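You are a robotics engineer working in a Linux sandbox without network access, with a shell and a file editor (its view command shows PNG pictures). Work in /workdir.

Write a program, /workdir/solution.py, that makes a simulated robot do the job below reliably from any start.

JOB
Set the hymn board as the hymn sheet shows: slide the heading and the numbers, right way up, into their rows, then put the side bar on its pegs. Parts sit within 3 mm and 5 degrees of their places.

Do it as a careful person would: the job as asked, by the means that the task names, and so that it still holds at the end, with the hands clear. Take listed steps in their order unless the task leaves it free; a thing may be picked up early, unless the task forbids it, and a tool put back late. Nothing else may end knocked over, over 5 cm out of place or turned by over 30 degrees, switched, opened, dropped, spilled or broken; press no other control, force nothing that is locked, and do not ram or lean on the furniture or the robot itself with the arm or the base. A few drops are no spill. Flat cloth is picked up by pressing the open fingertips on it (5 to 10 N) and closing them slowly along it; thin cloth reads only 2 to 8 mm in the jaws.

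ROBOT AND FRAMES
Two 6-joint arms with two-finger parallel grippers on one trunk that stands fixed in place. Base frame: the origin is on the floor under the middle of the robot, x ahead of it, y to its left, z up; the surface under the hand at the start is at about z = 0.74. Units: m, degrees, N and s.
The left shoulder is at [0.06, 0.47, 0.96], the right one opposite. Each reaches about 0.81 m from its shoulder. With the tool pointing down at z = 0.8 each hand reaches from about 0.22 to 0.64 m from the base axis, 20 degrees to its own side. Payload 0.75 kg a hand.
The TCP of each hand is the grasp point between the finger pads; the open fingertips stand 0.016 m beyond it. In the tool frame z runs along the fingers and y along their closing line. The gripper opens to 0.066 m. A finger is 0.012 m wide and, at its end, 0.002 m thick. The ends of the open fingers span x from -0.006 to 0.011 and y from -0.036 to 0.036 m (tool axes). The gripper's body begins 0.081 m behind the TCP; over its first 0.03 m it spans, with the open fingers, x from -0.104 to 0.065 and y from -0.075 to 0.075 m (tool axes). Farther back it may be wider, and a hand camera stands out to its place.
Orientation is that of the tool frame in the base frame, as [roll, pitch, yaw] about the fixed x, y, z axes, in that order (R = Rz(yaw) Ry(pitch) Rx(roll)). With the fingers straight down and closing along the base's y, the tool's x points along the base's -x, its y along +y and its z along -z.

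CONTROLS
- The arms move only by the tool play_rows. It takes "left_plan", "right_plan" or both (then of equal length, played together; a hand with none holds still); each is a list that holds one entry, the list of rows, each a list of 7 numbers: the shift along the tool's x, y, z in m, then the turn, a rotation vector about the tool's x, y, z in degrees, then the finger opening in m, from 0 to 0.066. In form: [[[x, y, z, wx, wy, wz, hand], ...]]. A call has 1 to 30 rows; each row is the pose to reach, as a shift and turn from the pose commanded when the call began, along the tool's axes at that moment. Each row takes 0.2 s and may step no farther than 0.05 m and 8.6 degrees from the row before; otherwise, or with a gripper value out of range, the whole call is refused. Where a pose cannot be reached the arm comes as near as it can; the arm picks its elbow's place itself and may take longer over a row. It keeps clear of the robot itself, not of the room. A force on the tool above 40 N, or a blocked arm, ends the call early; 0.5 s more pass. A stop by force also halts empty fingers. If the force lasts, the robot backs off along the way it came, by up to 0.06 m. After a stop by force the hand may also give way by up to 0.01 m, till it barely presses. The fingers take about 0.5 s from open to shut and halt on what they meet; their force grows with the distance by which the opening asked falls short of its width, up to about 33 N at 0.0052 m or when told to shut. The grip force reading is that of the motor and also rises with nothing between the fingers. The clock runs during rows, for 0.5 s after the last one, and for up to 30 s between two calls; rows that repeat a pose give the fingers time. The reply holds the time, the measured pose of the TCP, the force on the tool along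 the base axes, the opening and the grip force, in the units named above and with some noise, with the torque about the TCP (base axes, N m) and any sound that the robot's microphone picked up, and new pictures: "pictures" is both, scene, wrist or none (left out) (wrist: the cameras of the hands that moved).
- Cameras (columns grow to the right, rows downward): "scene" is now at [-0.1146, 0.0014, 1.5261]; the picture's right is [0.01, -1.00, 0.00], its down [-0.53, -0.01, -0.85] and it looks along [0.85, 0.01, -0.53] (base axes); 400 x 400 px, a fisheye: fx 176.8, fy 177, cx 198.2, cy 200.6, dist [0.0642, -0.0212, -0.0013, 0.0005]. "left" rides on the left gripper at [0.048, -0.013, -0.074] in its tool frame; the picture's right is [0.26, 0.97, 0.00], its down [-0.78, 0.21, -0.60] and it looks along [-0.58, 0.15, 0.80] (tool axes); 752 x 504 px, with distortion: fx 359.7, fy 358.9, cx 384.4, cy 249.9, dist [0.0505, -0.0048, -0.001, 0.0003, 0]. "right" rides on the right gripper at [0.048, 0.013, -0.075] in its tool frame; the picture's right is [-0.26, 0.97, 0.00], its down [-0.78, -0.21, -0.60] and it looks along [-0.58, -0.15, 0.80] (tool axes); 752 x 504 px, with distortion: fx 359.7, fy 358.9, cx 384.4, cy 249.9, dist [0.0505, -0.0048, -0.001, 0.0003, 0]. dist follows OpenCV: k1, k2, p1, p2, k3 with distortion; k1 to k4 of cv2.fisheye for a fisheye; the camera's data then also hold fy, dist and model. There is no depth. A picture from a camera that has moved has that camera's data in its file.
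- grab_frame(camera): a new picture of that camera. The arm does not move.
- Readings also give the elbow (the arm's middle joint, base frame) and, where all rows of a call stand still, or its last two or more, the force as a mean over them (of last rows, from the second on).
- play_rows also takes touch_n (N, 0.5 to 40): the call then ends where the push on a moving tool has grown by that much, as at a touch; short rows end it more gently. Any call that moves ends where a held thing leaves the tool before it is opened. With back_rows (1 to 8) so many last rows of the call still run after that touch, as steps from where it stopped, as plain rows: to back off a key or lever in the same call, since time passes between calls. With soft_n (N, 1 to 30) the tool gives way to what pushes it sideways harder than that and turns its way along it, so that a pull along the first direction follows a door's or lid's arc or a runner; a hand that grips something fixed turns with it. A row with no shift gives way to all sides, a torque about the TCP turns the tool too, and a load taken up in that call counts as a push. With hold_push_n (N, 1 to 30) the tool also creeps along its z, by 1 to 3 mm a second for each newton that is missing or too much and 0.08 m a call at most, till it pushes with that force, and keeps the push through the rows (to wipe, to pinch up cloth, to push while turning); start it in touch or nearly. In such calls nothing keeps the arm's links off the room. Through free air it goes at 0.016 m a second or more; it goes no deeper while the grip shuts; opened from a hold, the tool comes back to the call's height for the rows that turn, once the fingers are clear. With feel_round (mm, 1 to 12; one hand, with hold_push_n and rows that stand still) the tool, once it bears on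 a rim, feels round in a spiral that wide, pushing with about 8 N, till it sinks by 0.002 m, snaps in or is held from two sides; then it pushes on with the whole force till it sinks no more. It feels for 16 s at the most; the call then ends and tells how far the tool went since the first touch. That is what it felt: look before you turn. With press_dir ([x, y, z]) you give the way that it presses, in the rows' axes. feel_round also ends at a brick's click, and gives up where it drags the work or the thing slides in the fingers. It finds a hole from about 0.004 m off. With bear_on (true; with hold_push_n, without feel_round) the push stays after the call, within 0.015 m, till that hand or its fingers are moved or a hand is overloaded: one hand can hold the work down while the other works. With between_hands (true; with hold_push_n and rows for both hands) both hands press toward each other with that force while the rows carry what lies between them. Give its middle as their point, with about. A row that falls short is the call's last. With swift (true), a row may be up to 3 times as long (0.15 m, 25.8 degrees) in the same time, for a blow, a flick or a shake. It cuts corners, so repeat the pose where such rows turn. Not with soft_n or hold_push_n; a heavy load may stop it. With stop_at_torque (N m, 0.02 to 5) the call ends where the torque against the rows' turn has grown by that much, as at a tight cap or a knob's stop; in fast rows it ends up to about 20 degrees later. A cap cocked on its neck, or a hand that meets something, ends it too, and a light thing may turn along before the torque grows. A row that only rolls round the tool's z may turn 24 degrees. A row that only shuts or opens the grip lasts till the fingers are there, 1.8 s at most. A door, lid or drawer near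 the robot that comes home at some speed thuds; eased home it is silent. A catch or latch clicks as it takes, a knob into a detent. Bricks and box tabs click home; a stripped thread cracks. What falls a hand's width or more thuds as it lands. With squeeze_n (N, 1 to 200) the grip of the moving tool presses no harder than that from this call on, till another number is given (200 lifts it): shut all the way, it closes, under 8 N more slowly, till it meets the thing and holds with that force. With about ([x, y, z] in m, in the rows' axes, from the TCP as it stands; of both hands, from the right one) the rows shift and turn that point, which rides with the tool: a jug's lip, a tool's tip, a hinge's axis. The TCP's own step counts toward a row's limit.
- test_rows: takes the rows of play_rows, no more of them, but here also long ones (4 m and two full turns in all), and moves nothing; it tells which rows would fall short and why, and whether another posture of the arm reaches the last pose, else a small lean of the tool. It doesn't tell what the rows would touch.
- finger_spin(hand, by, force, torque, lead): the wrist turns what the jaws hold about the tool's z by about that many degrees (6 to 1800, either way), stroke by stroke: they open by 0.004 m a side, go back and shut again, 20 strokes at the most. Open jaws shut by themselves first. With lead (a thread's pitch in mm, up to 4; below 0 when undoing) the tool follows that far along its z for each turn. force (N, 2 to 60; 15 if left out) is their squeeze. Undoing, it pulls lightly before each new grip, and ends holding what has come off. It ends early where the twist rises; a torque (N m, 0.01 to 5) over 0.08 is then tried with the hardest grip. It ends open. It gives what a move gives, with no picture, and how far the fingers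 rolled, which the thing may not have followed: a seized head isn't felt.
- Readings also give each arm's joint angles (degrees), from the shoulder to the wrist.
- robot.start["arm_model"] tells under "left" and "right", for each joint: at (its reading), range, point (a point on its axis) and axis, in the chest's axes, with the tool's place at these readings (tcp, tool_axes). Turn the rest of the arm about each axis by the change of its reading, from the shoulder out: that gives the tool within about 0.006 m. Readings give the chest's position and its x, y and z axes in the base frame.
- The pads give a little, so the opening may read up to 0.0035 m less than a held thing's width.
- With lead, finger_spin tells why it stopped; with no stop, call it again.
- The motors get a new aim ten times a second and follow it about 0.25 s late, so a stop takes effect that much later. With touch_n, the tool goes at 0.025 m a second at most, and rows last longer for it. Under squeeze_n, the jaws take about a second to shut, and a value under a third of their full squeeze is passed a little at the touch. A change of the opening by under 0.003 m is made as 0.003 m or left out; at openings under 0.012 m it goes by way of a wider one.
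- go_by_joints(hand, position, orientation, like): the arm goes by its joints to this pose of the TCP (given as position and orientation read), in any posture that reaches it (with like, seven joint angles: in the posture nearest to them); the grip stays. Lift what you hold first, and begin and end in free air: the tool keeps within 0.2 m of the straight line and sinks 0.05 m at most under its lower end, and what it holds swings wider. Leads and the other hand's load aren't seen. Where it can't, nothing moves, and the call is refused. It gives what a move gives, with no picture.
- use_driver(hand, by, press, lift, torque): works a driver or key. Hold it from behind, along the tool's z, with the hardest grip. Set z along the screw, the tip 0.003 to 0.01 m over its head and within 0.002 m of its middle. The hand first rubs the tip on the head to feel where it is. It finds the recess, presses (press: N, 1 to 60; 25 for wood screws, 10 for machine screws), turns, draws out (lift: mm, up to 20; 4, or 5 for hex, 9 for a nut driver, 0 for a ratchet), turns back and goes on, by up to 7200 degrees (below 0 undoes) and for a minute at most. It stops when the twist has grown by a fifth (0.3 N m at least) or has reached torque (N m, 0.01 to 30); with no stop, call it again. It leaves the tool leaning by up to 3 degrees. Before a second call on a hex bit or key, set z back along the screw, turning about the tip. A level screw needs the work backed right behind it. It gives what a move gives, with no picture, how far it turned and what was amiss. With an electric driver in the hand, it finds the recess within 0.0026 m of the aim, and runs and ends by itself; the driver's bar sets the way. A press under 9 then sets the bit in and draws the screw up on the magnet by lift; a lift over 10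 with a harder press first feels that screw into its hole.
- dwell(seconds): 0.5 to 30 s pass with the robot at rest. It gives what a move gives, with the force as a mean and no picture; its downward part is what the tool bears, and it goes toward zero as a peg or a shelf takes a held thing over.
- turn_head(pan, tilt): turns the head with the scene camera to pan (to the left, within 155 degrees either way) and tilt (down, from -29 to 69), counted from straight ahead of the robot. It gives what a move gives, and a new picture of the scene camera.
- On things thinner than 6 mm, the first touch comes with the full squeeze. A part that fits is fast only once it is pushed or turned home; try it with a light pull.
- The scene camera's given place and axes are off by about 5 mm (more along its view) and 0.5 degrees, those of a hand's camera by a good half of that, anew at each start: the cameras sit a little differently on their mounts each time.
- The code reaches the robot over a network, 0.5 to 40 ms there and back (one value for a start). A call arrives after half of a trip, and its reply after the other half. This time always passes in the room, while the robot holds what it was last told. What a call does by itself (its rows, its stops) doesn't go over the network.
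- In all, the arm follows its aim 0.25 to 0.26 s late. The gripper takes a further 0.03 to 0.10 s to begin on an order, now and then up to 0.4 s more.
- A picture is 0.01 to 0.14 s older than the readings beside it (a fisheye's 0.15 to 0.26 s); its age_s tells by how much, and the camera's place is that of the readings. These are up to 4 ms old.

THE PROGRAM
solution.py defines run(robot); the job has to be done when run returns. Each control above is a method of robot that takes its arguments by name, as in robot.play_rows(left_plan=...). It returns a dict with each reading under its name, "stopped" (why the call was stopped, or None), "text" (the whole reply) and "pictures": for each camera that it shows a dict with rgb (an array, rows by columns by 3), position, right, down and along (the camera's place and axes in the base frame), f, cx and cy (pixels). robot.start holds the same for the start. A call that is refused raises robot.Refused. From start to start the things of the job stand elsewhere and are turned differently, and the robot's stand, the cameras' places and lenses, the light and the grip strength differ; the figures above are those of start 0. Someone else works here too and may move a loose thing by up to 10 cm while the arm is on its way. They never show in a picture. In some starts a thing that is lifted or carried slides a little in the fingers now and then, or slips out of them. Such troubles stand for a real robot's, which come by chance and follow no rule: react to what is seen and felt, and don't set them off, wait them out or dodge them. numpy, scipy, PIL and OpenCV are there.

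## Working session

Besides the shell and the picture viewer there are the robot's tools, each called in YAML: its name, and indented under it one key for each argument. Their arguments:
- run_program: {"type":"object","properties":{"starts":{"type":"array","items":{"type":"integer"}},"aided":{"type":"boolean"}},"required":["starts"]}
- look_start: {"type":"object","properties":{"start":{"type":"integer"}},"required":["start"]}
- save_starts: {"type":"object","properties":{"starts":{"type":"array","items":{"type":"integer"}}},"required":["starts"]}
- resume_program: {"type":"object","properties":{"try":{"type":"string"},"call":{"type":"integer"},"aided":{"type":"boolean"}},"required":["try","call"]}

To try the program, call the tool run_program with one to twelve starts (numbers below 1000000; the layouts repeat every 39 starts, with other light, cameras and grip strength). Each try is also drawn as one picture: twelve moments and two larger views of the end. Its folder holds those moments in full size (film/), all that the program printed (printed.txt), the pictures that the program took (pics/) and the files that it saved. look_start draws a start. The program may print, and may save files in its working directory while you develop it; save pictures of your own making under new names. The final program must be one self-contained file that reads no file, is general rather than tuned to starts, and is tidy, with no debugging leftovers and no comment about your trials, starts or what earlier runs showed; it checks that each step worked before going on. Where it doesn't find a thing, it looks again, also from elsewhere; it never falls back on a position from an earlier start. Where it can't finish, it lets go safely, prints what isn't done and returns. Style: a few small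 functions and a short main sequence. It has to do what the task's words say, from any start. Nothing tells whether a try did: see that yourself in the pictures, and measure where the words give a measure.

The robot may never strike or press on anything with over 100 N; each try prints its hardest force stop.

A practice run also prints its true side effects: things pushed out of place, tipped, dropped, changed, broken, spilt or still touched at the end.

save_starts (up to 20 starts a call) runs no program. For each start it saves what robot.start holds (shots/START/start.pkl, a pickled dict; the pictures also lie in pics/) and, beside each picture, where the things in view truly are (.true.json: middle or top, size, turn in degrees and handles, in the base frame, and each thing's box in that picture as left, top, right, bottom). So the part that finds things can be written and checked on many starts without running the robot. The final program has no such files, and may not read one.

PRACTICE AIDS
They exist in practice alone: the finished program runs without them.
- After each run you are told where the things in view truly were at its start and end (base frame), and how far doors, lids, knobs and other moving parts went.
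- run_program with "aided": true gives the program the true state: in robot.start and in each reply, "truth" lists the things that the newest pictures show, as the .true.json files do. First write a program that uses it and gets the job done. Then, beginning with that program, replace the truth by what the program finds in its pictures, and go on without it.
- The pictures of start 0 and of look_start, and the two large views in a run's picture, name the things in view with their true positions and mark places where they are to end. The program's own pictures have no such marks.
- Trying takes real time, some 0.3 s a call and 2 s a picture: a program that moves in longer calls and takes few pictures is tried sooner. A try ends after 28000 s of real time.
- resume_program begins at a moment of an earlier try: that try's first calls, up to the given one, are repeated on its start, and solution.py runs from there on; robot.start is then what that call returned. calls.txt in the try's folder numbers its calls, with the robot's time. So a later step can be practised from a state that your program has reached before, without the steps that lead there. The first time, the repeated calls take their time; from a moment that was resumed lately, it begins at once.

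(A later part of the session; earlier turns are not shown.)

```bash
cd /workdir && cat src/c_see.py
```

```text
# ---------------------------------------------------------------- pictures

# How far a guess may be off: along its x, y, z and about them.
LOOSE, ROUGH, NEAR, CLOSE = (15, 15, 15, 6, 6, 5), (10, 10, 8, 3, 3, 3), (4, 4, 3, 3, 3, 3), (3, 3, 1.5, 0.5, 0.5, 1)


def camera_pose(picture):
    pose = shift(*np.array(picture["position"]) * 1000)
    axes = np.array([picture["right"], picture["down"], picture["along"]]).T
    pose[:3, :3] = Rotation.from_matrix(axes).as_matrix()
    return pose


class Shot:
    """A picture, the pose of its camera and the things that are known to stand in its view."""

    def __init__(self, picture, pose, cover=()):
        self.lens, self.pose, self.cover = picture, pose, list(cover)
        self.image = cv2.GaussianBlur(picture["rgb"].astype(np.float32), (0, 0), 0.6)

    def project(self, points):
        local, lens = apply(inv(self.pose), points), self.lens
        x, y = np.moveaxis(local[..., :2] / np.maximum(local[..., 2:], 1e-3), -1, 0)
        square = x * x + y * y
        if lens["model"] == "fisheye":
            angle = np.arctan(np.sqrt(square))
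            scale = angle * np.polyval([*lens["dist"][::-1], 1], angle ** 2) / np.sqrt(square + 1e-12)
            x, y = x * scale, y * scale
        else:
            k1, k2, p1, p2, k3 = lens["dist"]
            square = np.minimum(square, 3.0)
            scale = np.polyval([k3, k2, k1, 1], square)
            x, y = (x * scale + 2 * p1 * x * y + p2 * (square + 2 * x * x),
                    y * scale + 2 * p2 * x * y + p1 * (square + 2 * y * y))
        return np.stack([lens["f"] * x + lens["cx"], lens["fy"] * y + lens["cy"]], -1)

    def in_view(self, points, cover=()):
        """Which points lie in the picture with nothing known in front of them."""
        pixels = self.project(points)
        seen = ((pixels > 4) & (pixels < np.array(self.image.shape[1::-1]) - 5)).all(-1)
        for shape, pose in self.cover + list(cover):
            eye = apply(inv(pose), self.pose[:3, 3])
            seen[seen] = shape.cast(eye, apply(inv(pose), points[seen]) - eye)[0] > 1
        return seen

    def sample(self, pixels):
        pixels = pixels.astype(np.float32)
        return cv2.remap(self.image, pixels[..., 0], pixels[..., 1], cv2.INTER_LINEAR)

    def flat_view(self, plane, half, step):
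        """The picture on the xy plane of a pose: columns along its x, rows along its y."""
        return self.sample(self.project(apply(plane, grid(half, step))))


def visible_edges(shot, shape, pose, cover):
    """The shape's edge points that should show: place, normal in the picture, colour contrast."""
    eye = apply(inv(pose), shot.pose[:3, 3])
    rays = shape.points - eye
    rim = np.flatnonzero(((shape.side_a * rays).sum(1) < 0) != ((shape.side_b * rays).sum(1) < 0))
    rim = rim[shot.in_view(apply(pose, shape.points[rim]))]
    outward = unit(np.cross(shape.tangents[rim], rays[rim]))
    outward *= np.sign((outward * (shape.side_a + shape.side_b)[rim]).sum(1))[:, None]
    pixel = outward * np.linalg.norm(rays[rim], axis=1, keepdims=True) / shot.lens["f"]
    hits = [shape.cast(eye, rays[rim] + pixel * across) for across in (-2, -0.2, 0.2, 2)]
    tones = [np.where(np.isinf(depth), BACKGROUND, shape.tones[number]) for depth, number in hits]
    clear = (hits[1][1] == shape.owner[rim]) & (tones[0] == tones[1]) & (tones[1] != tones[2]) & (tones[2] == tones[3])
    rows = np.c_[shape.points[rim], shape.tangents[rim], outward, tones[1], tones[2]][clear]
    rows = np.r_[rows, shape.marks]
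    for across in (-0.8, 0.8):
        rows = rows[shot.in_view(apply(pose, rows[:, :3] + across * rows[:, 6:9]), cover)]
    here, ahead, outside = (shot.project(apply(pose, rows[:, :3] + 0.1 * by)) for by in (0, rows[:, 3:6], rows[:, 6:9]))
    normals = unit(ahead - here)[:, ::-1] * [1, -1]
    normals *= np.sign((normals * (outside - here)).sum(1))[:, None]
    return rows[:, :3], normals, unit(COLOURS[rows[:, 10].astype(int)] - COLOURS[rows[:, 9].astype(int)])


def seek_edges(shot, pixels, normals, contrast, reach):
    """How far along each normal the picture shows an edge of that contrast, and whether it shows one."""
    steps = np.arange(-reach - 1, reach + 1.1, 0.5)
    lines = pixels[:, None] + steps[:, None] * normals[:, None]
    colours = sum(shot.sample(lines + along * normals[:, None, ::-1] * [1, -1]) for along in (-1.5, 0, 1.5)) / 3
    level = (colours * contrast[:, None]).sum(-1)
    rise, steps = (level[:, 3:] - level[:, :-3]) / 1.5, steps[:-3] + 0.75
    best = np.clip((rise * np.exp(-0.5 * (steps / reach) ** 2)).argmax(1), 1, len(steps) - 2)
    before, peak, after = (rise[np.arange(len(rise)), best + k] for k in (-1, 0, 1))
    found = (peak >= np.maximum(before, after)) & (peak > 4)
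    return steps[best] + 0.25 * (before - after) / np.minimum(before - 2 * peak + after, -1e-6), found


class Fit:
    """A shape laid onto the edges of a picture, starting from a guess that is good to about `doubt`.

    pose: where it lies. share: the part of its visible edges that the picture bears out.
    weight: the information matrix of the pose, for a twist in the shape's own frame.
    """

    def __init__(self, shot, shape, guess, doubt, reach, cover=()):
        self.pose, self.share, self.count, self.weight = guess, 0.0, 0, np.zeros((6, 6))
        prior = np.diag(1.0 / np.square(doubt))
        for reach in np.r_[np.geomspace(reach, 2.5, 2 + round(reach / 5)), 2.5]:
            points, normals, contrast = visible_edges(shot, shape, self.pose, cover)
            if len(points) < 20:
                self.share = 0.0
                return

            def across(pose):
                return (shot.project(apply(pose, points)) * normals).sum(1)

            gap, found = seek_edges(shot, shot.project(apply(self.pose, points)), normals, contrast, reach)
            edges = across(self.pose) + gap
            slopes = np.stack([across(self.pose @ twist(0.01 * e)) - across(self.pose) for e in np.eye(6)], 1) / 0.01
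            for scale in (reach / 2, reach / 3, reach / 4, reach / 5):
                miss = edges - across(self.pose)
                trust = found / (1 + (miss / scale) ** 2) ** 1.5 / (scale ** 2 * 4)
                self.weight = slopes.T @ (slopes * trust[:, None])
                pull = slopes.T @ (trust * miss) - prior @ untwist(inv(guess) @ self.pose)
                self.pose = self.pose @ twist(np.linalg.solve(self.weight + prior, pull))
            good = found & (np.abs(edges - across(self.pose)) < 1.0)
            self.share, self.count = good.mean(), good.sum()


def likely_places(shot, shape, guess, spread, swing, step=3.0):
    """Level poses within `spread` and `swing` of the guess, those first that look most like the shape."""
    model, plane = cv2.GaussianBlur(shape.top_view(step), (0, 0), 1.0), raised(guess, RAIL_TOP)
    half = [spread + np.hypot(*model.shape[:2]) * step / 2] * 2
    view, points = shot.flat_view(plane, half, step), apply(plane, grid(half, step))
    seen = shot.in_view(points.reshape(-1, 3)).reshape(view.shape[:2])
    view[~seen] = view[seen].mean(0) if seen.any() else 0
    view, places = cv2.GaussianBlur(view, (0, 0), 0.8), []
    for angle in np.arange(-swing, swing + 1, 3.0):
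        turned = cv2.warpAffine(view, cv2.getRotationMatrix2D([len(view) // 2] * 2, angle, 1), view.shape[:2])
        score = cv2.matchTemplate(turned, model, cv2.TM_CCOEFF_NORMED)
        offsets = grid((np.array(score.shape[::-1]) // 2) * step, step)
        score[np.linalg.norm(offsets, axis=-1) > spread] = -1
        peaks = (score == cv2.dilate(score, np.ones((9, 9)))) & (score > 0.15)
        places += [(value, guess @ turn("z", angle) @ shift(*at)) for value, at in zip(score[peaks], offsets[peaks])]
    distinct = []
    for value, pose in sorted(places, key=lambda place: -place[0])[:60]:
        if all(np.linalg.norm(untwist(inv(other) @ pose)) > 15 for _, other in distinct):
            distinct.append((value, pose))
    return distinct


def gold_lines(shot, plane, half, step=0.7):
    """The thin gold lines on a dark ground in a plane: a frame along each, and its length."""
    view, points = shot.flat_view(plane, half, step), grid(half, step)[..., :2]
    disc = cv2.getStructuringElement(cv2.MORPH_ELLIPSE, (11, 11))
    red, green, blue = np.moveaxis(view, -1, 0)
    yellow = cv2.morphologyEx(np.minimum(red, green) - blue, cv2.MORPH_TOPHAT, disc)
    gold = ((yellow > np.maximum(0.5 * cv2.dilate(yellow, disc), 0.22 * green + 4)) & (green > 0.68 * red)
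            & (cv2.morphologyEx(green.copy(), cv2.MORPH_OPEN, disc) < 0.7 * green))
    _, labels, boxes, _ = cv2.connectedComponentsWithStats(gold.astype(np.uint8))
    lines = []
    for number in np.flatnonzero(boxes[1:, 4] > 12) + 1:
        blob = points[labels == number]
        spread, axes = np.linalg.eigh(np.cov(blob.T))
        width, length = np.sqrt(12 * np.abs(spread))
        if 6 < length < 75 and width < min(5.5, length / 2.5):
            angle = np.degrees(np.arctan(axes[1, 1] / (axes[0, 1] + 1e-9)))
            lines.append((plane @ shift(*blob.mean(0)) @ turn("z", angle), length))
    return lines


def read_face(shot, pose):
    """The white digit on a card as a unit vector, set to a standard place, size and slant."""
    white = shot.flat_view(pose @ shift(0, 4, 3), (16, 19), 0.5).min(-1)
    _, labels, boxes, _ = cv2.connectedComponentsWithStats((white > np.percentile(white, (25, 98)).mean()).astype(np.uint8))
    ink = (labels == np.argmax(np.r_[0, boxes[1:, 4]])).astype(np.float32)
    where = np.argwhere(ink)
    slant = np.linalg.cholesky(np.cov(where.T, bias=True) + np.eye(2))
    rows, columns = np.moveaxis(grid((2.4, 2.4), 0.1)[..., 1::-1] @ slant.T + where.mean(0), -1, 0).astype(np.float32)
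    face = cv2.GaussianBlur(cv2.remap(ink, columns, rows, cv2.INTER_LINEAR), (0, 0), 1.5).ravel()
    return unit(face - face.mean())


class Part:
    """A card or the side bar and where it was seen last. A card is also known by what is printed on it."""

    def __init__(self, shape, pose, shot=None):
        self.shape, self.pose, self.printing = shape, pose, shape
        self.face = read_face(shot, pose) if shape is NUMBER else None
        if shot:
            self.learn(shot)

    def alike(self, other):
        return self.face @ other.face > 0.9

    def learn(self, shot):
        """Notes the edges of the print, which show alike on any ground, unlike the card's dark outline."""
        face, half = self.pose @ shift(z=3), self.shape.size[:2] / 2 - 3
        green = cv2.GaussianBlur(shot.flat_view(face, half, 0.25)[..., 1], (0, 0), 1.0)
        slope = np.stack(np.gradient(green)[::-1] + (0 * green,), -1)
        slope *= 1000 / np.linalg.norm(slope, axis=-1).max()
        edge = cv2.Canny(*(slope[..., k].astype(np.int16) for k in (0, 1)), 250, 350, L2gradient=True) > 0
        points, darker = grid(half, 0.25)[edge][::3] + [0, 0, 3], -unit(slope[edge][::3])
        marks = np.c_[points, np.cross([0, 0, 1], darker), darker, np.tile([GOLD, BLACK], (len(points), 1))]
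        self.printing = Shape([(BLACK, self.shape.corners[0])], np.inf, marks[shot.in_view(apply(self.pose, points))])

    def fit(self, shot, guess, doubt, reach, cover=()):
        """The fit of the outline and, from there or from the guess, that of the print."""
        outline = Fit(shot, self.shape, guess, doubt, reach, cover)
        fits = [Fit(shot, self.printing, pose, doubt, 7, cover) for pose in (outline.pose, guess)]
        return outline, outline if self.shape is BAR else max(fits, key=lambda fit: fit.count)


def card_guesses(shot, near, shape):
    """Poses for cards of this shape on the gold lines round a point of the table."""
    return [line @ turn("z", angle) @ shift(0, -GOLD_LINE, -3)
            for line, length in gold_lines(shot, shift(*near[:2], TABLE + RAIL_TOP), (280, 280))
            if 0.7 < length / (shape.size[0] / 2) < 1.3 for angle in (0, 180)]


def spot_cards(shot, near, shape):
    """The cards of this shape that lie free and in full view."""
    fits = [Fit(shot, shape, guess, LOOSE, 8) for guess in card_guesses(shot, near, shape)]
    face = grid(shape.size[:2] / 2 - 4, 2).reshape(-1, 3) + [0, 0, 3]
    return [Part(shape, fit.pose, shot) for fit in fits if fit.share > 0.7 and shot.in_view(apply(fit.pose, face)).all()]


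def read_tiles(shot, plane):
    """The digits in the sheet's picture of the board, in reading order; none unless all of them show."""
    lines = [(inv(plane) @ line, length) for line, length in gold_lines(shot, plane, (300, 140))]
    lines = [(line, length) for line, length in lines if abs(yaw_of(line)) < 25]
    usual = np.median([length for _, length in lines] or [0])
    spots = np.array([line[:3, 3] for line, length in lines if 0.65 < length / usual < 1.5])
    if len(spots) != 3 * (len(ROWS) - 1):
        return []
    slope = np.tan(np.radians(np.median([yaw_of(line) for line, _ in lines])))
    rows = spots[np.argsort(slope * spots[:, 0] - spots[:, 1])].reshape(-1, 3, 3)
    rows = np.array([row[np.argsort(row[:, 0])] for row in rows])
    tiles = np.tile(np.eye(4), (len(spots), 1, 1))
    for column, vectors in ((0, np.gradient(rows, axis=1) / 39), (1, np.gradient(rows, axis=0) / -PITCH), (3, rows)):
        tiles[:, :3, column] = vectors.reshape(-1, 3)
    return [read_face(shot, plane @ tile @ shift(0, -GOLD_LINE, -3)) for tile in tiles]
```

```bash
cd /workdir && cat src/d_arm.py src/e_survey.py
```

```text
# ---------------------------------------------------------------- arms

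UPPER_ARM, FOREARM, HAND, ELBOW_SET = np.hypot(60, 300), 300.0, 200.0, np.degrees(np.arctan2(60, 300))
DOWN = turn("x", 180)


def joint_frames(side, q):
    frames = [shift(60, 470 * side, 960) @ turn("z", -side * q[0])]
    for link in (turn("y", q[1]), shift(60, 0, 300) @ turn("y", q[2] - 90), turn("x", -side * q[3]),
                 shift(FOREARM) @ turn("y", q[4]), turn("x", -side * q[5]), shift(HAND) @ turn("y", 90)):
        frames.append(frames[-1] @ link)
    return frames


def forward(side, q):
    return joint_frames(side, q)[-1]


def inverse(side, pose):
    """The joint angles for a tool pose; beyond reach, those of the stretched arm."""
    wrist = apply(pose, [0, 0, -HAND]) - [60, 470 * side, 960]
    bend = np.arccos(min(1.0, (wrist @ wrist - UPPER_ARM ** 2 - FOREARM ** 2) / (2 * UPPER_ARM * FOREARM)))
    shoulder = (np.arctan2(np.hypot(*wrist[:2]), wrist[2])
                - np.arctan2(FOREARM * np.sin(bend), UPPER_ARM + FOREARM * np.cos(bend)))
    q = np.degrees([-side * np.arctan2(wrist[1], wrist[0]), shoulder, bend]) + [0, -ELBOW_SET, ELBOW_SET]
    rest = turn("y", 90 - q[1] - q[2]) @ turn("z", side * q[0]) @ pose @ turn("y", -90)
    roll, pitch, spin = np.degrees([np.arctan2(rest[1, 0], -rest[2, 0]), np.arccos(np.clip(rest[0, 0], -1, 1)),
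                                    np.arctan2(rest[0, 1], rest[0, 2])])
    return np.r_[q, -side * roll, pitch, -side * spin]


def gravity_load(side, q):
    """About how much the arm's own weight twists each joint, in N m."""
    frames = joint_frames(side, q)
    masses = [(1, apply(frames[1], [20, 0, 180]), 0.8), (2, apply(frames[2], [190, 0, 0]), 0.75),
              (5, apply(frames[6], [-10, 0, -100]), 0.8)]
    axes = [-side * frames[0][:3, 2], frames[1][:3, 1], frames[2][:3, 1],
            -side * frames[3][:3, 0], frames[4][:3, 1], -side * frames[5][:3, 0]]
    return np.array([sum(np.cross(at - frames[j][:3, 3], [0, 0, -0.00981 * kg]) @ axes[j]
                         for link, at, kg in masses if link >= j) for j in range(6)])


def tool_angles(pose):
    return Rotation.from_matrix((pose @ DOWN)[:3, :3]).as_euler("ZYX", degrees=True)


def hand_pose(heading, lean):
    """A tool at the origin whose camera side faces `heading` and whose fingers lean that way by `lean`."""
    return turn("z", heading) @ turn("y", -lean) @ DOWN


def grip_on(heading, lean, x=0.0, y=0.0, z=0.0):
    """A tool whose fingertips stand over (x, y) with their lowest edge at height z."""
    hand = hand_pose(heading, lean)
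    tips = apply(hand, [[TIP_X[0], 0, TIP_Z], [TIP_X[1], 0, TIP_Z]])
    middle = tips[0] + np.clip(0.5 - lean / 100, 0.15, 0.85) * (tips[1] - tips[0])
    return shift(x - middle[0], y - middle[1], z - tips[:, 2].min()) @ hand


class Arm:
    """One arm. It makes up for sag and friction in its joints and for the errors of their readings."""

    SAG = np.array([0, 0.155, 0.14, 0.15, 0.15, 0])
    FRICTION = np.array([0.15, 0.15, 0.1, 0.15, 0.15, 0.18])
    LOAD_FRICTION = np.array([0, 0.085, 0.08, 0.05, 0.05, 0])
    BULK = np.array([[x, y, z] for x in (-104, 65) for y in (-30, 30) for z in (-81, -111)]
                    + [[0, 75, -81], [0, -75, -81], [0, 58, -55], [0, -58, -55], [-22, 0, -45], [22, 0, -45]])

    def __init__(self, robot, name):
        self.robot, self.name, self.side = robot, name, 1 if name == "left" else -1
        self.error, self.drift, self.asked = np.zeros(6), np.zeros(6), 66.0
        self.note(robot.start)
        self.stated_mount = inv(forward(self.side, self.q)) @ camera_pose(robot.start["pictures"][name])
        self.mount, self.base, self.command = self.stated_mount, np.eye(4), None
        self.park = shift(330, 480 * self.side, 980) @ hand_pose(60 * self.side, 0)

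    def note(self, reply):
        pose = shift(*np.array(reply[self.name + "_position"]) * 1000)
        pose[:3, :3] = Rotation.from_euler("xyz", reply[self.name + "_orientation"], degrees=True).as_matrix()
        self.q, self.opening = inverse(self.side, pose), reply[self.name + "_grip_width"] * 1000
        self.force = np.array(reply[self.name + "_contact_force"])

    @property
    def pose(self):
        return self.tool(self.q)

    def tool(self, q):
        return self.base @ forward(self.side, q + self.error)

    def joints(self, pose):
        return inverse(self.side, inv(self.base) @ pose) - self.error

    def strain(self, *poses):
        """How awkward the worst of the poses is: endless beyond the joints' range, or too near the platform."""
        worst = 0.0
        for pose in poses:
            q, bulk = self.joints(pose), apply(inv(self.base) @ pose, self.BULK)
            clear = (bulk[:, 2] > np.where(bulk[:, 0] < 200, 830, TABLE + BOARD_TOP + 8)).all()
            if not (clear and 24 < q[2] < 150 and abs(q[3]) < 70 and 15 < q[4] < 120 and abs(q[5]) < 166):
                return np.inf
            worst = max(worst, (40 - q[2]) / 8, (abs(q[5]) - 158) / 8, (25 - q[4]) / 8)
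        return worst

    def lead(self, q, way):
        """How far the command must lie ahead of each joint that moves the given way (-1, 0 or 1)."""
        load = gravity_load(self.side, q)
        return self.drift - self.SAG * load + way * (self.FRICTION + self.LOAD_FRICTION * np.abs(load))

    def sync(self):
        """Gives the arm its own place as an absolute command, from which later rows count."""
        self.command = forward(self.side, self.q + self.lead(self.q, 0))
        angles = Rotation.from_matrix(self.command[:3, :3]).as_euler("xyz", degrees=True)
        self.note(self.robot.go_by_joints(hand=self.name, position=(self.command[:3, 3] / 1000).tolist(),
                                          orientation=angles.tolist(), like=np.insert(self.q, 2, 0).tolist()))

    def play(self, commands, **options):
        """Sends joint commands as rows, with more rows in between where a step would be too long."""
        way = [self.command]
        for q in commands:
            last, step = way[-1], untwist(inv(way[-1]) @ forward(self.side, q))
            parts = 1 + int(max(np.linalg.norm(step[:3]) / 48, np.linalg.norm(step[3:]) / 8.3))
            way += [last @ twist(step * (k + 1) / parts) for k in range(parts)]
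        for first in range(1, len(way), 30):
            poses = way[first:first + 30]
            rows = [[*(untwist(inv(self.command) @ pose) / [1000, 1000, 1000, 1, 1, 1]).tolist(), self.asked / 1000]
                    for pose in poses]
            reply = self.robot.play_rows(**{self.name + "_plan": [rows]}, pictures="none", **options)
            self.command = poses[-1]
            self.note(reply)
            if reply["stopped"]:
                self.sync()
                raise Trouble(f"the {self.name} arm was stopped: {reply['stopped']}")

    def follow(self, path):
        """Moves through joint angles, one set a row; returns the way that each joint went last."""
        commands, way = [], np.zeros(6)
        for before, q, after in zip([self.q] + path, path, path[1:] + path[-1:]):
            way = np.where(np.abs(after - before) > 0.02, np.sign(after - before), way)
            commands.append(q + self.lead(q, way))
        self.play(commands + commands[-1:])
        return way

    def line(self, start, end, speed):
        """Joint angles along a straight, smoothly timed move; the wrist turns the way its range allows."""
        angles, goal = tool_angles(start), tool_angles(end)
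        spin = self.joints(end) - self.joints(start)
        expected = self.side * (spin[5] - spin[0])
        goal[0] += 360 * round((expected - goal[0] + angles[0]) / 360)
        travel = end[:3, 3] - start[:3, 3]
        count = int(max(np.linalg.norm(travel) / speed * 5, np.linalg.norm(goal - angles) / 4.5, 2)) + 1
        path = []
        for part in (1 - np.cos(np.pi * np.arange(1, count + 1) / count)) / 2:
            pose = shift(*start[:3, 3] + part * travel)
            pose[:3, :3] = Rotation.from_euler("ZYX", angles + part * (goal - angles), degrees=True).as_matrix()
            path.append(self.joints(pose @ DOWN))
        return path

    def slide(self, *poses, speed=30):
        """Moves through poses that may touch the work, or lie a little inside it."""
        corners = (self.pose,) + poses
        return self.follow([q for start, end in zip(corners, corners[1:]) for q in self.line(start, end, speed)])

    def move(self, *poses, speed=110):
        """Moves through free air, checks the arrival and learns how far the joints trail their commands."""
        for _ in range(2):
            start, way = self.q, self.slide(*poses, speed=speed)
            miss = self.joints(poses[-1]) - self.q
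            if np.linalg.norm(poses[-1][:3, 3] - self.pose[:3, 3]) < 12 and np.abs(miss).max() < 4:
                self.drift += 0.15 * (way * (self.q - start) > 0.5) * np.clip(miss, -0.5, 0.5)
                return
            self.sync()
            poses = poses[-1:]
        raise Trouble(f"the {self.name} arm did not get where it was sent")

    def shove(self, goal):
        """Slides a load along the table, sending the command on by as much as the soft joints leave the hand behind."""
        beyond = np.zeros(2)
        for _ in range(3):
            self.slide(shift(*beyond) @ goal, speed=35)
            lag = goal[:2, 3] - self.pose[:2, 3]
            note("  lag", goal[:3, 3] - self.pose[:3, 3], self.force)
            if np.linalg.norm(lag) < 5:
                return
            beyond = np.clip(beyond + lag, -32, 32)

    def travel(self, goal):
        """Goes up, across and down to a pose."""
        start = self.pose
        if np.linalg.norm(untwist(inv(start) @ goal)) < 8:
            return
        level, corners = np.clip(max(start[2, 3], goal[2, 3]), 816, 880), []
        if np.linalg.norm(goal[:2, 3] - start[:2, 3]) > 20 or np.linalg.norm(untwist(inv(start) @ goal)[3:]) > 10:
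            corners = [raised(pose, level - pose[2, 3]) for pose in (start, goal) if pose[2, 3] < level - 2]
        self.move(*corners, goal, speed=150)

    def settle(self, pose, within, frame, points=((3, 0, TIP_Z),), tries=12):
        """Nudges points of the tool to where `pose` has them, within so many mm along the axes of `frame`.

        The joints stick and slip, so each nudge moves as few of them as will do.
        """
        def miss_at(q):
            now = self.tool(q)
            return np.r_[np.ravel((apply(pose, points) - apply(now, points)) @ frame[:3, :3] / within),
                         untwist(inv(now) @ pose)[3:] / 0.7]

        for _ in range(tries):
            miss = miss_at(self.q)
            if np.abs(miss).max() < 1:
                return True
            slopes = np.stack([miss - miss_at(self.q + 0.1 * e) for e in np.eye(6)], 1) / 0.1
            choices = [np.linalg.lstsq(slopes * used, miss, rcond=None)[0] * used
                       for used in itertools.product((0, 1), repeat=6) if any(used)]
            nudge = min(choices, key=lambda c: np.sum((miss - slopes @ c) ** 2) + 0.35 * np.count_nonzero(c))
            way, command, rest = np.sign(nudge), inverse(self.side, self.command), self.q + self.lead(self.q, 0)
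            slack = np.maximum(way * (command - rest), 0.7 * (self.lead(self.q, 1) - self.lead(self.q, 0)))
            goal = np.where(way == 0, command, rest + way * (slack + np.maximum(np.abs(nudge), 0.06)))
            self.play([(command + goal) / 2, goal, goal])
        return np.abs(miss_at(self.q)).max() < 1

    def grip(self, opening, **options):
        self.asked = opening
        self.play([inverse(self.side, self.command)] * 4, **options)

    def look(self):
        picture = self.robot.grab_frame(camera=self.name)["pictures"][self.name]
        self.q = inverse(self.side, camera_pose(picture) @ inv(self.stated_mount))
        return Shot(picture, self.pose @ self.mount, [(finger_cover(self.opening), self.pose)])


# ---------------------------------------------------------------- survey

TOP_VIEWS = (0, 25), (20, 25), (-20, 25), (170, 0), (150, -15), (135, -30)
TEST_VIEWS = ((0, 20, 200), (40, 0, 180), (150, -20, 200), (80, -5, 170), (-20, 30, 160), (-80, 15, 200),
              (-25, 5, 230), (115, -25, 200), (185, -30, 190), (140, 0, 190), (-100, 30, 170))


class Scene:
    """The arms, where the board is and was at first, and the cards that are set in it."""

    def __init__(self, robot):
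        self.robot, self.arms = robot, [Arm(robot, "left"), Arm(robot, "right")]
        self.board = self.origin = None
        self.filled, self.model = {}, BOARD

    def go(self, arm, pose):
        """Brings one hand to a pose, with the other one out of the way."""
        for other in self.arms:
            if other is not arm:
                other.travel(other.park)
        arm.travel(pose)

    def overview(self):
        for arm in self.arms:
            arm.travel(arm.park)
        self.robot.turn_head(pan=0, tilt=50)
        self.robot.dwell(seconds=0.5)
        picture = self.robot.grab_frame(camera="scene")["pictures"]["scene"]
        return Shot(picture, camera_pose(picture))

    def view(self, point, distance=280, views=TOP_VIEWS):
        """A picture of a point by the nearer hand that can take one, if any can."""
        for (heading, lean), arm in itertools.product(views, sorted(self.arms, key=lambda arm: -arm.side * point[1])):
            pose = view_pose(arm, point, heading * arm.side, lean, distance)
            if np.isfinite(arm.strain(pose)):
                arm.asked = 66
                self.go(arm, pose)
                return arm.look()

    def views_round(self, *points):
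        """Pictures of these points of the table, then of places ever farther round them."""
        for radius, count in ((0, 1), (90, 4), (190, 8)):
            for k, point in itertools.product(range(count), points):
                near = apply(shift(*point[:2], TABLE + FLOOR) @ turn("z", 360 * k / count), [radius, 0, 0])
                shot = self.view(near) if near[0] > 230 else None
                if shot:
                    yield shot, near


def view_pose(arm, point, heading, lean, distance):
    """The tool pose from which the camera has `point` in the clear part of its picture."""
    hand = hand_pose(heading, lean)
    return shift(*point - apply(hand @ arm.stated_mount, distance * unit(np.array([0, -0.2, 1])))) @ hand


def best_fit(shot, shape, guess, spread, swing, wrong=lambda pose: False):
    """The best fit from the guess and the likely places round it, if any has enough of an outline."""
    guesses = [guess] + [pose for _, pose in likely_places(shot, shape, guess, spread, swing) if not wrong(pose)][:4]
    fits = [Fit(shot, shape, pose, ROUGH, 20) for pose in guesses]
    return max((fit for fit in fits if fit.count > 100 and not wrong(fit.pose)), key=lambda fit: fit.share, default=None)


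def solve_errors(arm, sightings, board):
    """Joint errors and camera mount that put the board in one level place in all pictures."""
    doubt = np.r_[0.5, 0.5, 0.5, 1.5, 1.5, 1.5, 0.3, 0.3, 0.3, 0.2, 0.2, 0.2, 100, 100, 0.5, 30]

    def misfit(x):
        place = board @ twist([*x[12:15], 0, 0, x[15]])
        misses = [root @ untwist(inv(forward(arm.side, q + x[:6]) @ arm.mount @ twist(x[6:12]) @ seen) @ place)
                  for q, seen, root in sightings]
        return np.r_[np.ravel(misses), x / doubt]

    best = least_squares(misfit, np.r_[arm.error, np.zeros(10)], loss="soft_l1", x_scale=np.minimum(doubt, 2))
    note("solve", best.x, np.abs(best.fun).max())
    return best.x[:6], arm.mount @ twist(best.x[6:12]), levelled(board @ twist([*best.x[12:15], 0, 0, best.x[15]]), TABLE)


def calibrate(scene, arm, board):
    """Learns a hand's camera mount from its fingertips, and its joint errors from views of the board."""
    sightings, tips_seen, aim = [], 0.0, board[:3, 3] + [-90, 50 * arm.side, RAIL_TOP]
    for heading, lean, distance in TEST_VIEWS:
        pose = view_pose(arm, aim, heading * arm.side, lean, distance)
        if len(sightings) == 6 or np.isinf(arm.strain(pose)):
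            continue
        scene.go(arm, pose)
        shot = arm.look()
        tips = Fit(Shot(shot.lens, arm.stated_mount), fingertips(arm.opening), np.eye(4), (4, 3, 4, 0.25, 0.25, 0.25), 25)
        if tips.share > tips_seen:
            tips_seen, arm.mount = tips.share, inv(tips.pose) @ arm.stated_mount
        shot.pose = arm.pose @ arm.mount
        fit = best_fit(shot, BOARD, board, 30 if sightings else 90, 9)
        note("calib", arm.name, heading, lean, "tips", tips.share, untwist(tips.pose), "board", *([fit.share, fit.count, fit.pose] if fit else []))
        if fit and fit.share > 0.55:
            spread = np.linalg.inv(fit.weight + 1e-6 * np.eye(6)) + np.diag([0.3, 0.3, 0.3, 0.08, 0.08, 0.08]) ** 2
            sightings.append((arm.q, inv(shot.pose) @ fit.pose, np.linalg.cholesky(np.linalg.inv(spread)).T))
            arm.error, mount, board = solve_errors(arm, sightings, levelled(fit.pose, TABLE))
    if len(sightings) < 3:
        raise Trouble(f"the {arm.name} hand does not see the board")
    arm.mount = mount
    return board


def meet_board(scene):
    """Finds the board, calibrates both arms on it and makes them agree on where it is."""
    for _, guess in likely_places(scene.overview(), BOARD, shift(480, 0, TABLE), 350, 180)[:3]:
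        try:
            left, right = scene.arms
            scene.board = scene.origin = calibrate(scene, left, guess)
            right.base = scene.board @ inv(calibrate(scene, right, scene.board))
            return note("board", scene.board, right.base)
        except Trouble as trouble:
            print(trouble)
    raise Trouble("the board was not found")


def collect_cards(scene):
    """Looks to both sides of the board until it has seen a heading and enough numbers."""
    cards = []
    for shot, near in scene.views_round(*(scene.board[:3, 3] + [0, 240 * side, 0] for side in (1, -1))):
        for card in spot_cards(shot, near, HEADING) + spot_cards(shot, near, NUMBER):
            if all(np.linalg.norm(card.pose[:2, 3] - other.pose[:2, 3]) > 25 for other in cards):
                cards.append(card)
                note("card", card.shape.size[0], card.pose)
        headings, numbers = ([card for card in cards if card.shape is shape] for shape in (HEADING, NUMBER))
        if headings and len(numbers) >= 3 * (len(ROWS) - 1):
            return headings[0], numbers
    raise Trouble("some of the cards were not found")


def read_sheet(scene, numbers):
    """Reads the sheet behind the board; gives a sample card for each of its digits, in reading order."""
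    for aside, distance in ((-110, 300), (-170, 300), (-50, 300), (-110, 380), (30, 340), (-240, 340)):
        plane = shift(*scene.board[:2, 3] + [255, aside], TABLE + 110) @ turn("z", -90) @ turn("x", 70)
        shot = scene.view(plane[:3, 3], distance, ((180, -45), (165, -45), (150, -45), (180, -35), (150, -35)))
        tiles = read_tiles(shot, plane) if shot else []
        note("tiles", len(tiles))
        if tiles:
            likeness = np.array(tiles) @ np.array([card.face for card in numbers]).T
            slots, chosen = linear_sum_assignment(-likeness)
            note("likeness", likeness[slots, chosen], chosen, likeness.max(1) - likeness[slots, chosen])
            if likeness[slots, chosen].min() > 0.9:
                return [numbers[k] for k in chosen]
    raise Trouble("the hymn sheet could not be read")


def find_again(scene, shape, last, wrong=lambda pose: False):
    """Finds the board or the bar: near where it was seen last, else wherever the head's camera suggests."""
    def guesses():
        yield from [last] if last is not None else []
        for _, pose in likely_places(scene.overview(), shape, shift(480, 0, TABLE), 650, 90 if shape is BAR else 180)[:6]:
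            yield pose

    for guess in guesses():
        for distance in (280, 340):
            shot = None if wrong(guess) else scene.view(guess[:3, 3] + [0, 0, RAIL_TOP], distance)
            fit = shot and best_fit(shot, shape, guess, 110, 45 if shape is BAR else 15, wrong)
            note("find", guess, *([fit.share, fit.count, fit.pose] if fit else []))
            if fit and fit.share > 0.6:
                return fit.pose
    raise Trouble(f"the {'side bar' if shape is BAR else 'board'} was not found")


def find_bar(scene, last=None):
    """The side bar, which is not to be mistaken for the bar that is fixed to the board."""
    fixed = scene.board @ shift(-BAR_SEAT[0, 3], BAR_SEAT[1, 3])
    pose = find_again(scene, BAR, last, lambda pose: np.all(np.abs(inv(fixed) @ pose)[:2, 3] < (25, 160)))
    return pose @ turn("z", 0 if pose[:3, 0] @ scene.board[:3, 0] > 0 else 180)


def find_card(scene, card):
    """A loose card like this one, as near as may be to where that was seen last."""
    def is_set(pose):
        x, y, z = (inv(scene.board) @ pose)[:3, 3]
        return z < LIP_TOP and any(abs(y - row) < 6 and HOME < x < span[1] - 10 for row, span in scene.filled.items())

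    for shot, near in scene.views_round(card.pose[:3, 3]):
        fits = [card.fit(shot, guess, LOOSE, 8)[1] for guess in card_guesses(shot, near, card.shape)]
        note("twins", *(x for fit in fits if fit.share > 0.5 for x in (fit.share, fit.pose)))
        twins = [fit.pose for fit in fits if fit.share > 0.65 and not is_set(fit.pose)
                 and (card.face is None or card.face @ read_face(shot, fit.pose) > 0.88)]
        if twins:
            return min(twins, key=lambda pose: np.linalg.norm(pose[:2, 3] - card.pose[:2, 3]))
    raise Trouble("a card was not found again")
```

```bash
cd /workdir && cat src/f_plan.py src/g_steps.py src/h_main.py
```

```text
# ---------------------------------------------------------------- choosing hands and grips

# How awkward each lean of the hand is: leaning back, its camera sees the work ever more from the side.
LEANS = {20: 0.0, 12: 0.1, 26: 0.1, 31: 0.3, 4: 0.2, -4: 0.4, -12: 0.7, -20: 1.0, -28: 1.5, -36: 2.2, -42: 3.0}
RELAY_COST = 2.5


def grips_for(shape):
    """Grips in the part's frame: how awkward each is, the tool's pose, and whether it suits the part's place."""
    if shape is BAR:
        return [(cost + max(lean, 0) / 40, turn("z", heading) @ grip_on(0, lean, -15, 0, 7), True)
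                for lean, cost in LEANS.items() for heading in (90, -90)]
    if shape is HEADING:
        return [(cost + extra, grip_on(heading, lean, x), True)
                for lean, cost in LEANS.items() for heading in (0, 180) for x, extra in ((30, 0), (47, 0.4))]
    return [(cost + 0.3 * (heading % 180 == 0), grip_on(heading, lean), heading % 180 != 0)
            for lean, cost in LEANS.items() for heading in (0, 90, 180, 270)]


def way_in(shape, row):
    """The poses of a part on its way into the board: where to look, where to aim, and down into its place."""
    if shape is BAR:
        return [shift(45, 0, 45) @ BAR_SEAT, raised(BAR_SEAT, 15), raised(BAR_SEAT, -3)]
    if shape is HEADING:
        return [shift(x, row, FLOOR + z) @ turn("y", -tilt) @ shift(HEADING.size[0] / 2)
                for x, z, tilt in ((70, 18, 3), (68, 4, 3), (68, -1.5, 3), (48, -1.5, 2))]
    return [shift(81, row, FLOOR + z) for z in (18, 4, -1.5)]


def relays(scene, shape):
    """Places on top of the board where a part can be left for the other hand, or for another grip."""
    if shape is BAR:
        places = [shift(x, BAR_SEAT[1, 3] + y * PITCH, LIP_TOP) for x in (-30, 0, 30) for y in (-1.5, -0.5, 0.5, 1.5)]
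    else:
        lips = np.clip(RAILS, RAILS[0] + 1.5, RAILS[-1] - 1.5)
        places = [shift(x, y, LIP_TOP) @ turn("z", angle) for y in lips
                  for x in ((-30, 0, 30) if shape is NUMBER else (5, 25)) for angle in (0, 180)]
    return [place for place in places if apply(scene.board @ place, shape.corners[0])[:, 0].min() > 205]


def grip_costs(scene, grips, *poses):
    """For each hand and grip, how awkward it is to hold the part in these poses."""
    return np.array([[cost + arm.strain(*(pose @ grip for pose in poses)) for cost, grip, _ in grips] for arm in scene.arms])


def entry_costs(scene, grips, board, way):
    return 1.5 * grip_costs(scene, grips, *(board @ pose for pose in way)) + [0 if suits else np.inf for *_, suits in grips]


def next_leg(scene, part, way):
    """The cost of the best route to the part's place, and the hand, grip and way for its first leg."""
    grips = grips_for(part.shape)
    here, there = grip_costs(scene, grips, part.pose, raised(part.pose, 45)), entry_costs(scene, grips, scene.board, way)
    routes = [((here + there).min(), here + there, way)]
    for place in relays(scene, part.shape) if routes[0][0] > RELAY_COST else ():
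        stop = grip_costs(scene, grips, scene.board @ place)
        cost = (here + stop).min() + RELAY_COST + (stop + there).min()
        routes.append((cost, here + stop, [raised(place, z) for z in (20, 5, -1.5)]))
    cost, first, way = min(routes, key=lambda route: route[0])
    arm, grip = np.unravel_index(first.argmin(), first.shape)
    return cost, scene.arms[arm], grips[grip][1], way


def best_stroke(scene, start, end, leans=LEANS):
    """The cost, hand and posture for moving two fingertips, set along x, from one pose to another."""
    hands = [(cost, grip_on(heading, lean)) for lean, cost in leans.items() for heading in (90, -90)]
    return min(((cost + arm.strain(start @ hand, end @ hand), arm, hand) for arm in scene.arms for cost, hand in hands),
               key=lambda stroke: stroke[0])


def pusher(x, row, opening):
    """Fingertips that push a row: the right one behind the card's edge, while the left one rides on its face."""
    return shift(x, row, FLOOR + 1.1) @ turn("y", np.degrees(1.9 / opening)) @ shift(-opening / 2)


def place_to_work(scene, shape, row):
    """Where the board has to lie for a row to be in easy reach: as near to its first place as will do."""
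    def cost(board):
        stroke = best_stroke(scene, board @ pusher(104, row, 23), board @ pusher(46, row, 23))
        return max(entry_costs(scene, grips_for(shape), board, way_in(shape, row)).min(), stroke[0])

    if cost(scene.origin) < 3:
        near = np.linalg.norm(scene.board[:2, 3] - scene.origin[:2, 3]) < 25
        return scene.board if near and cost(scene.board) < 4 else scene.origin
    pulled = [shift(-pull) @ scene.origin for pull in range(30, 151, 15)]
    good = [board for board in pulled if cost(shift(15) @ board) < 2] or [min(pulled, key=cost)]
    return scene.board if cost(scene.board) < 2.5 else good[0]


# ---------------------------------------------------------------- steps

def on_board(scene, part):
    return inv(scene.board) @ part.pose


def observe(scene, arm, part=None):
    """Measures the part, and the board if the hand is over it, in one picture."""
    shot, cover = arm.look(), [(part.shape, part.pose)] if part else []
    if np.all(np.abs(apply(inv(scene.board), arm.pose[:3, 3])[:2]) < (175, 210)):
        fit = Fit(shot, scene.model, scene.board, CLOSE, 14, cover)
        note("  board", fit.share, fit.count, fit.pose, untwist(inv(scene.board) @ fit.pose))
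        if fit.share > 0.45:
            scene.board = fit.pose
        elif not part or np.all(np.abs(on_board(scene, part)[:2, 3]) < (140, 180)):
            raise Trouble("the board is not where it was")
    if part:
        outline, fit = part.fit(shot, part.pose, NEAR, 18, [(scene.model, raised(scene.board, -2))])
        note("  part", outline.share, fit.share, fit.count, inv(scene.board) @ fit.pose, untwist(inv(part.pose) @ fit.pose), untwist(inv(fit.pose) @ outline.pose))
        if part.face is not None: note("  face", read_face(shot, fit.pose) @ part.face)
        if fit.share < 0.55 or (part.face is not None and arm.asked and read_face(shot, fit.pose) @ part.face < 0.86):
            raise Trouble("a part is not where it was")
        part.pose = fit.pose
        if outline.share > 0.92 and arm.asked and part.shape is not BAR:
            part.pose = outline.pose
            part.learn(shot)


def check_hold(scene, arm, part, hold):
    """Measures how the part sits in the fingers now."""
    part.pose = arm.pose @ inv(hold)
    observe(scene, arm, part)
    return inv(part.pose) @ arm.pose


def take(scene, arm, part, grip):
    """Looks at the part from close by and closes the fingers on it; gives the tool's pose in the part's frame."""
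    width = part.shape.size[:2] @ np.abs(grip[:2, 1])
    arm.asked = 66
    scene.go(arm, raised(part.pose @ grip, 32))
    observe(scene, arm, part)
    arm.grip(min(width + 14, 66))
    arm.move(raised(part.pose @ grip, 1), speed=30)
    ok = arm.settle(part.pose @ grip, (1.5, 1.5, 0.6), part.pose)
    note("  at", ok, inv(part.pose) @ arm.pose @ inv(grip))
    arm.grip(0, squeeze_n=30 if part.shape is BAR else 8)
    note("  shut", arm.opening, inv(part.pose) @ arm.pose @ inv(grip))
    if abs(arm.opening - width) > 4:
        raise Trouble("the fingers missed the part")
    return inv(part.pose) @ arm.pose


def let_go(arm):
    """Opens the fingers a little, lifts them clear and opens them fully."""
    if arm.asked == 0:
        arm.grip(min(arm.opening + 7, 66))
    arm.slide(raised(arm.pose, 32), speed=50)
    arm.grip(66)


def put(scene, arm, part, hold, way):
    """Brings the held part down its way; lifts it and aims anew if it has not gone in."""
    points = [[0, y, 0] for y in (-PEG_SPAN, PEG_SPAN)] if part.shape is BAR else [[19 - part.shape.size[0] / 2, 0, 0]]
    within = (0.5, 0.5, 1.5) if part.shape is BAR else (1.2, 0.5, 1) if way[-1][2, 3] < RAIL_TOP else (1.5, 1.5, 1.5)
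    for _ in range(3):
        scene.go(arm, scene.board @ way[0] @ hold)
        hold = check_hold(scene, arm, part, hold)
        arm.slide(*(scene.board @ raised(way[1], z) @ hold for z in {max(way[0][2, 3] - way[1][2, 3] - 14, 1), 1}), speed=25)
        ok = arm.settle(scene.board @ way[1] @ hold, within, scene.board, apply(inv(hold), points))
        note("  aim", ok, inv(scene.board @ way[1]) @ arm.pose @ inv(hold))
        for pose in way[2:]:
            arm.slide(scene.board @ pose @ hold, speed=12)
            note("  down", inv(scene.board @ pose) @ arm.pose @ inv(hold), arm.force)
        hold = check_hold(scene, arm, part, hold)
        miss = np.abs(apply(on_board(scene, part), points) - apply(way[-1], points)).max(0)
        note("  miss", miss)
        if np.all(miss < (6, 1.3 * within[1] + 0.6, 6 if part.shape is BAR else 4)):
            break
        arm.slide(*(scene.board @ pose @ hold for pose in way[-2:0:-1]), raised(scene.board @ way[1] @ hold, 14), speed=25)
    else:
        raise Trouble("the part does not go in")
    let_go(arm)
    observe(scene, arm, part)


def carry(scene, part, way):
    """Takes the part one leg farther; if that fails while the hand still holds it, puts it back."""
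    cost, arm, grip, way = next_leg(scene, part, way)
    note("carry", part.shape.size[0], cost, arm.name, tool_angles(grip), grip[:2, 3], way[-1])
    if np.isinf(cost):
        raise Trouble("no hand can bring the part to its place")
    hold, source = take(scene, arm, part, grip), part.pose
    try:
        arm.move(raised(arm.pose, 35), speed=60)
        hold = check_hold(scene, arm, part, hold)
        put(scene, arm, part, hold, way)
    except Trouble:
        if arm.asked == 0:
            part.pose = arm.pose @ inv(hold)
        if arm.asked == 0 and arm.opening > 30:
            arm.travel(raised(source @ hold, 12))
            arm.slide(raised(source @ hold, -1), speed=15)
            part.pose = source
        raise


def push(scene, card, row, stop):
    """Pushes a card that lies between the rails to the left, until its right edge is at `stop`."""
    def stroke():
        start = on_board(scene, card)[0, 3] + card.shape.size[0] / 2 + 4
        opening, end = (62, EDGE - 14) if start > EDGE + 3 else (23, stop)
        return opening, scene.board @ pusher(start, row, opening), scene.board @ pusher(end, row, opening)

    opening, start, end = stroke()
    cost, arm, hand = best_stroke(scene, start, end)
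    note("push", cost, arm.name, tool_angles(hand), opening)
    if np.isinf(cost):
        raise Trouble("no hand can push this row")
    scene.go(arm, raised(start @ hand, 25))
    observe(scene, arm, card)
    opening, start, end = stroke()
    arm.grip(opening)
    arm.move(raised(start @ hand, 6), speed=30)
    arm.settle(raised(start @ hand, 6), (1.5, 2.5, 2.5), scene.board)
    arm.slide(raised(start @ hand, -3.5), speed=15)
    note("  press", inv(start) @ arm.pose @ inv(hand), arm.force, arm.opening)
    arm.slide(raised(end @ hand, -3.5), speed=30)
    note("  pushed", inv(end) @ arm.pose @ inv(hand), arm.force)
    edge = apply(inv(scene.board) @ arm.pose @ inv(hand), [opening / 2, 0, 0])[0]
    card.pose = scene.board @ shift(edge - card.shape.size[0] / 2, row, FLOOR)
    let_go(arm)
    observe(scene, arm, card)


def shift_board(scene, goal):
    """Slides the board along the table, with two fingertips set behind a rail."""
    for _ in range(4):
        travel = goal[:3, 3] - scene.board[:3, 3]
        if np.linalg.norm(travel[:2]) < 13:
            return
        strokes = []
        for row in ROWS:
            hook = shift(-8, row + 9 * np.sign(travel @ scene.board[:3, 1]), (RAIL_TOP if row in scene.filled else FLOOR) - 5)
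            end = shift(*4 * unit(travel[:2])) @ levelled(goal, scene.board[2, 3]) @ hook
            cost, arm, hand = best_stroke(scene, scene.board @ hook, shift(*25 * unit(travel[:2])) @ end, {0: 0, 10: 0.1, -10: 0.3, 20: 0.5, -20: 1})
            strokes.append((cost + 3 * (row in scene.filled), arm, hook @ hand, end @ hand))
        cost, arm, hook, end = min(strokes, key=lambda stroke: stroke[0])
        note("shift", travel, cost, arm.name, hook)
        if np.isinf(cost):
            raise Trouble("no hand can shift the board")
        scene.go(arm, raised(scene.board @ hook, 45))
        observe(scene, arm)
        arm.grip(56)
        arm.move(raised(scene.board @ hook, 14), speed=40)
        arm.slide(scene.board @ hook, speed=15)
        start = arm.pose
        arm.shove(end)
        scene.board = shift(*arm.pose[:2, 3] - start[:2, 3]) @ scene.board
        let_go(arm)
        scene.board = find_again(scene, scene.model, levelled(scene.board, TABLE))
    if np.linalg.norm(goal[:2, 3] - scene.board[:2, 3]) > 30:
        raise Trouble("the board does not slide")


def keep_trying(scene, part, step):
    """Repeats a step until it reports success; after trouble, frees the hands and finds board and part anew."""
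    for _ in range(14):
        try:
            if step():
                return
        except Trouble as trouble:
            print("trying again:", trouble)
            note("trouble")
            free_hands(scene)
            scene.board = find_again(scene, scene.model, levelled(scene.board, TABLE))
            part.pose = find_bar(scene, levelled(part.pose, TABLE)) if part.shape is BAR else find_card(scene, part)
    raise Trouble("a part could not be set")


def free_hands(scene):
    for arm in scene.arms:
        if arm.asked < 66 or arm.pose[2, 3] < TABLE + 60:
            let_go(arm)


def set_card(scene, card, row):
    """Lays a card between the rails of a row and pushes it in, behind those that are there."""
    total = card.shape.size[0] + np.ptp(scene.filled.get(row, [0]))

    def step():
        x, y, z, *tilt, yaw = untwist(shift(0, -row, -FLOOR) @ on_board(scene, card))
        edge = x + card.shape.size[0] / 2
        if abs(y) > 1.8 or abs(yaw) > 4 or abs(z) > 2.2 or not HOME < x < EDGE + 3:
            shift_board(scene, place_to_work(scene, card.shape, row))
            carry(scene, card, way_in(card.shape, row))
        elif edge > max(52, HOME + total + 1.3):
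            push(scene, card, row, max(45, HOME + total - 8))
        else:
            scene.filled[row] = (edge - total, edge)
            scene.model = board_shape(scene.filled.items())
            note("SET", row, edge)
            return True

    keep_trying(scene, card, step)


def set_bar(scene):
    bar = Part(BAR, find_bar(scene))

    def step():
        holes = [[0, y, 0] for y in (-PEG_SPAN, PEG_SPAN)]
        if np.abs(apply(on_board(scene, bar), holes) - apply(BAR_SEAT, holes)).max() < 3:
            note("SET bar", on_board(scene, bar))
            return True
        carry(scene, bar, way_in(BAR, None))

    keep_trying(scene, bar, step)


# ---------------------------------------------------------------- the job

def set_hymn_board(scene):
    meet_board(scene)
    heading, numbers = collect_cards(scene)
    digits = read_sheet(scene, numbers)
    checkpoint(scene, heading, numbers, digits)
    set_card(scene, heading, ROWS[0])
    for digit, row in zip(digits, np.repeat(ROWS[1:], 3)):
        card = min(filter(digit.alike, numbers), key=lambda card: next_leg(scene, card, way_in(NUMBER, row))[0])
        numbers.remove(card)
        set_card(scene, card, row)
    shift_board(scene, scene.origin)
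    set_bar(scene)


def run(robot):
    scene = Scene(robot)
    try:
        for arm in scene.arms:
            arm.sync()
        set_hymn_board(scene)
    except Trouble as trouble:
        print("The job is not done:", trouble)
    free_hands(scene)
    for arm in scene.arms:
        arm.travel(arm.park)
```

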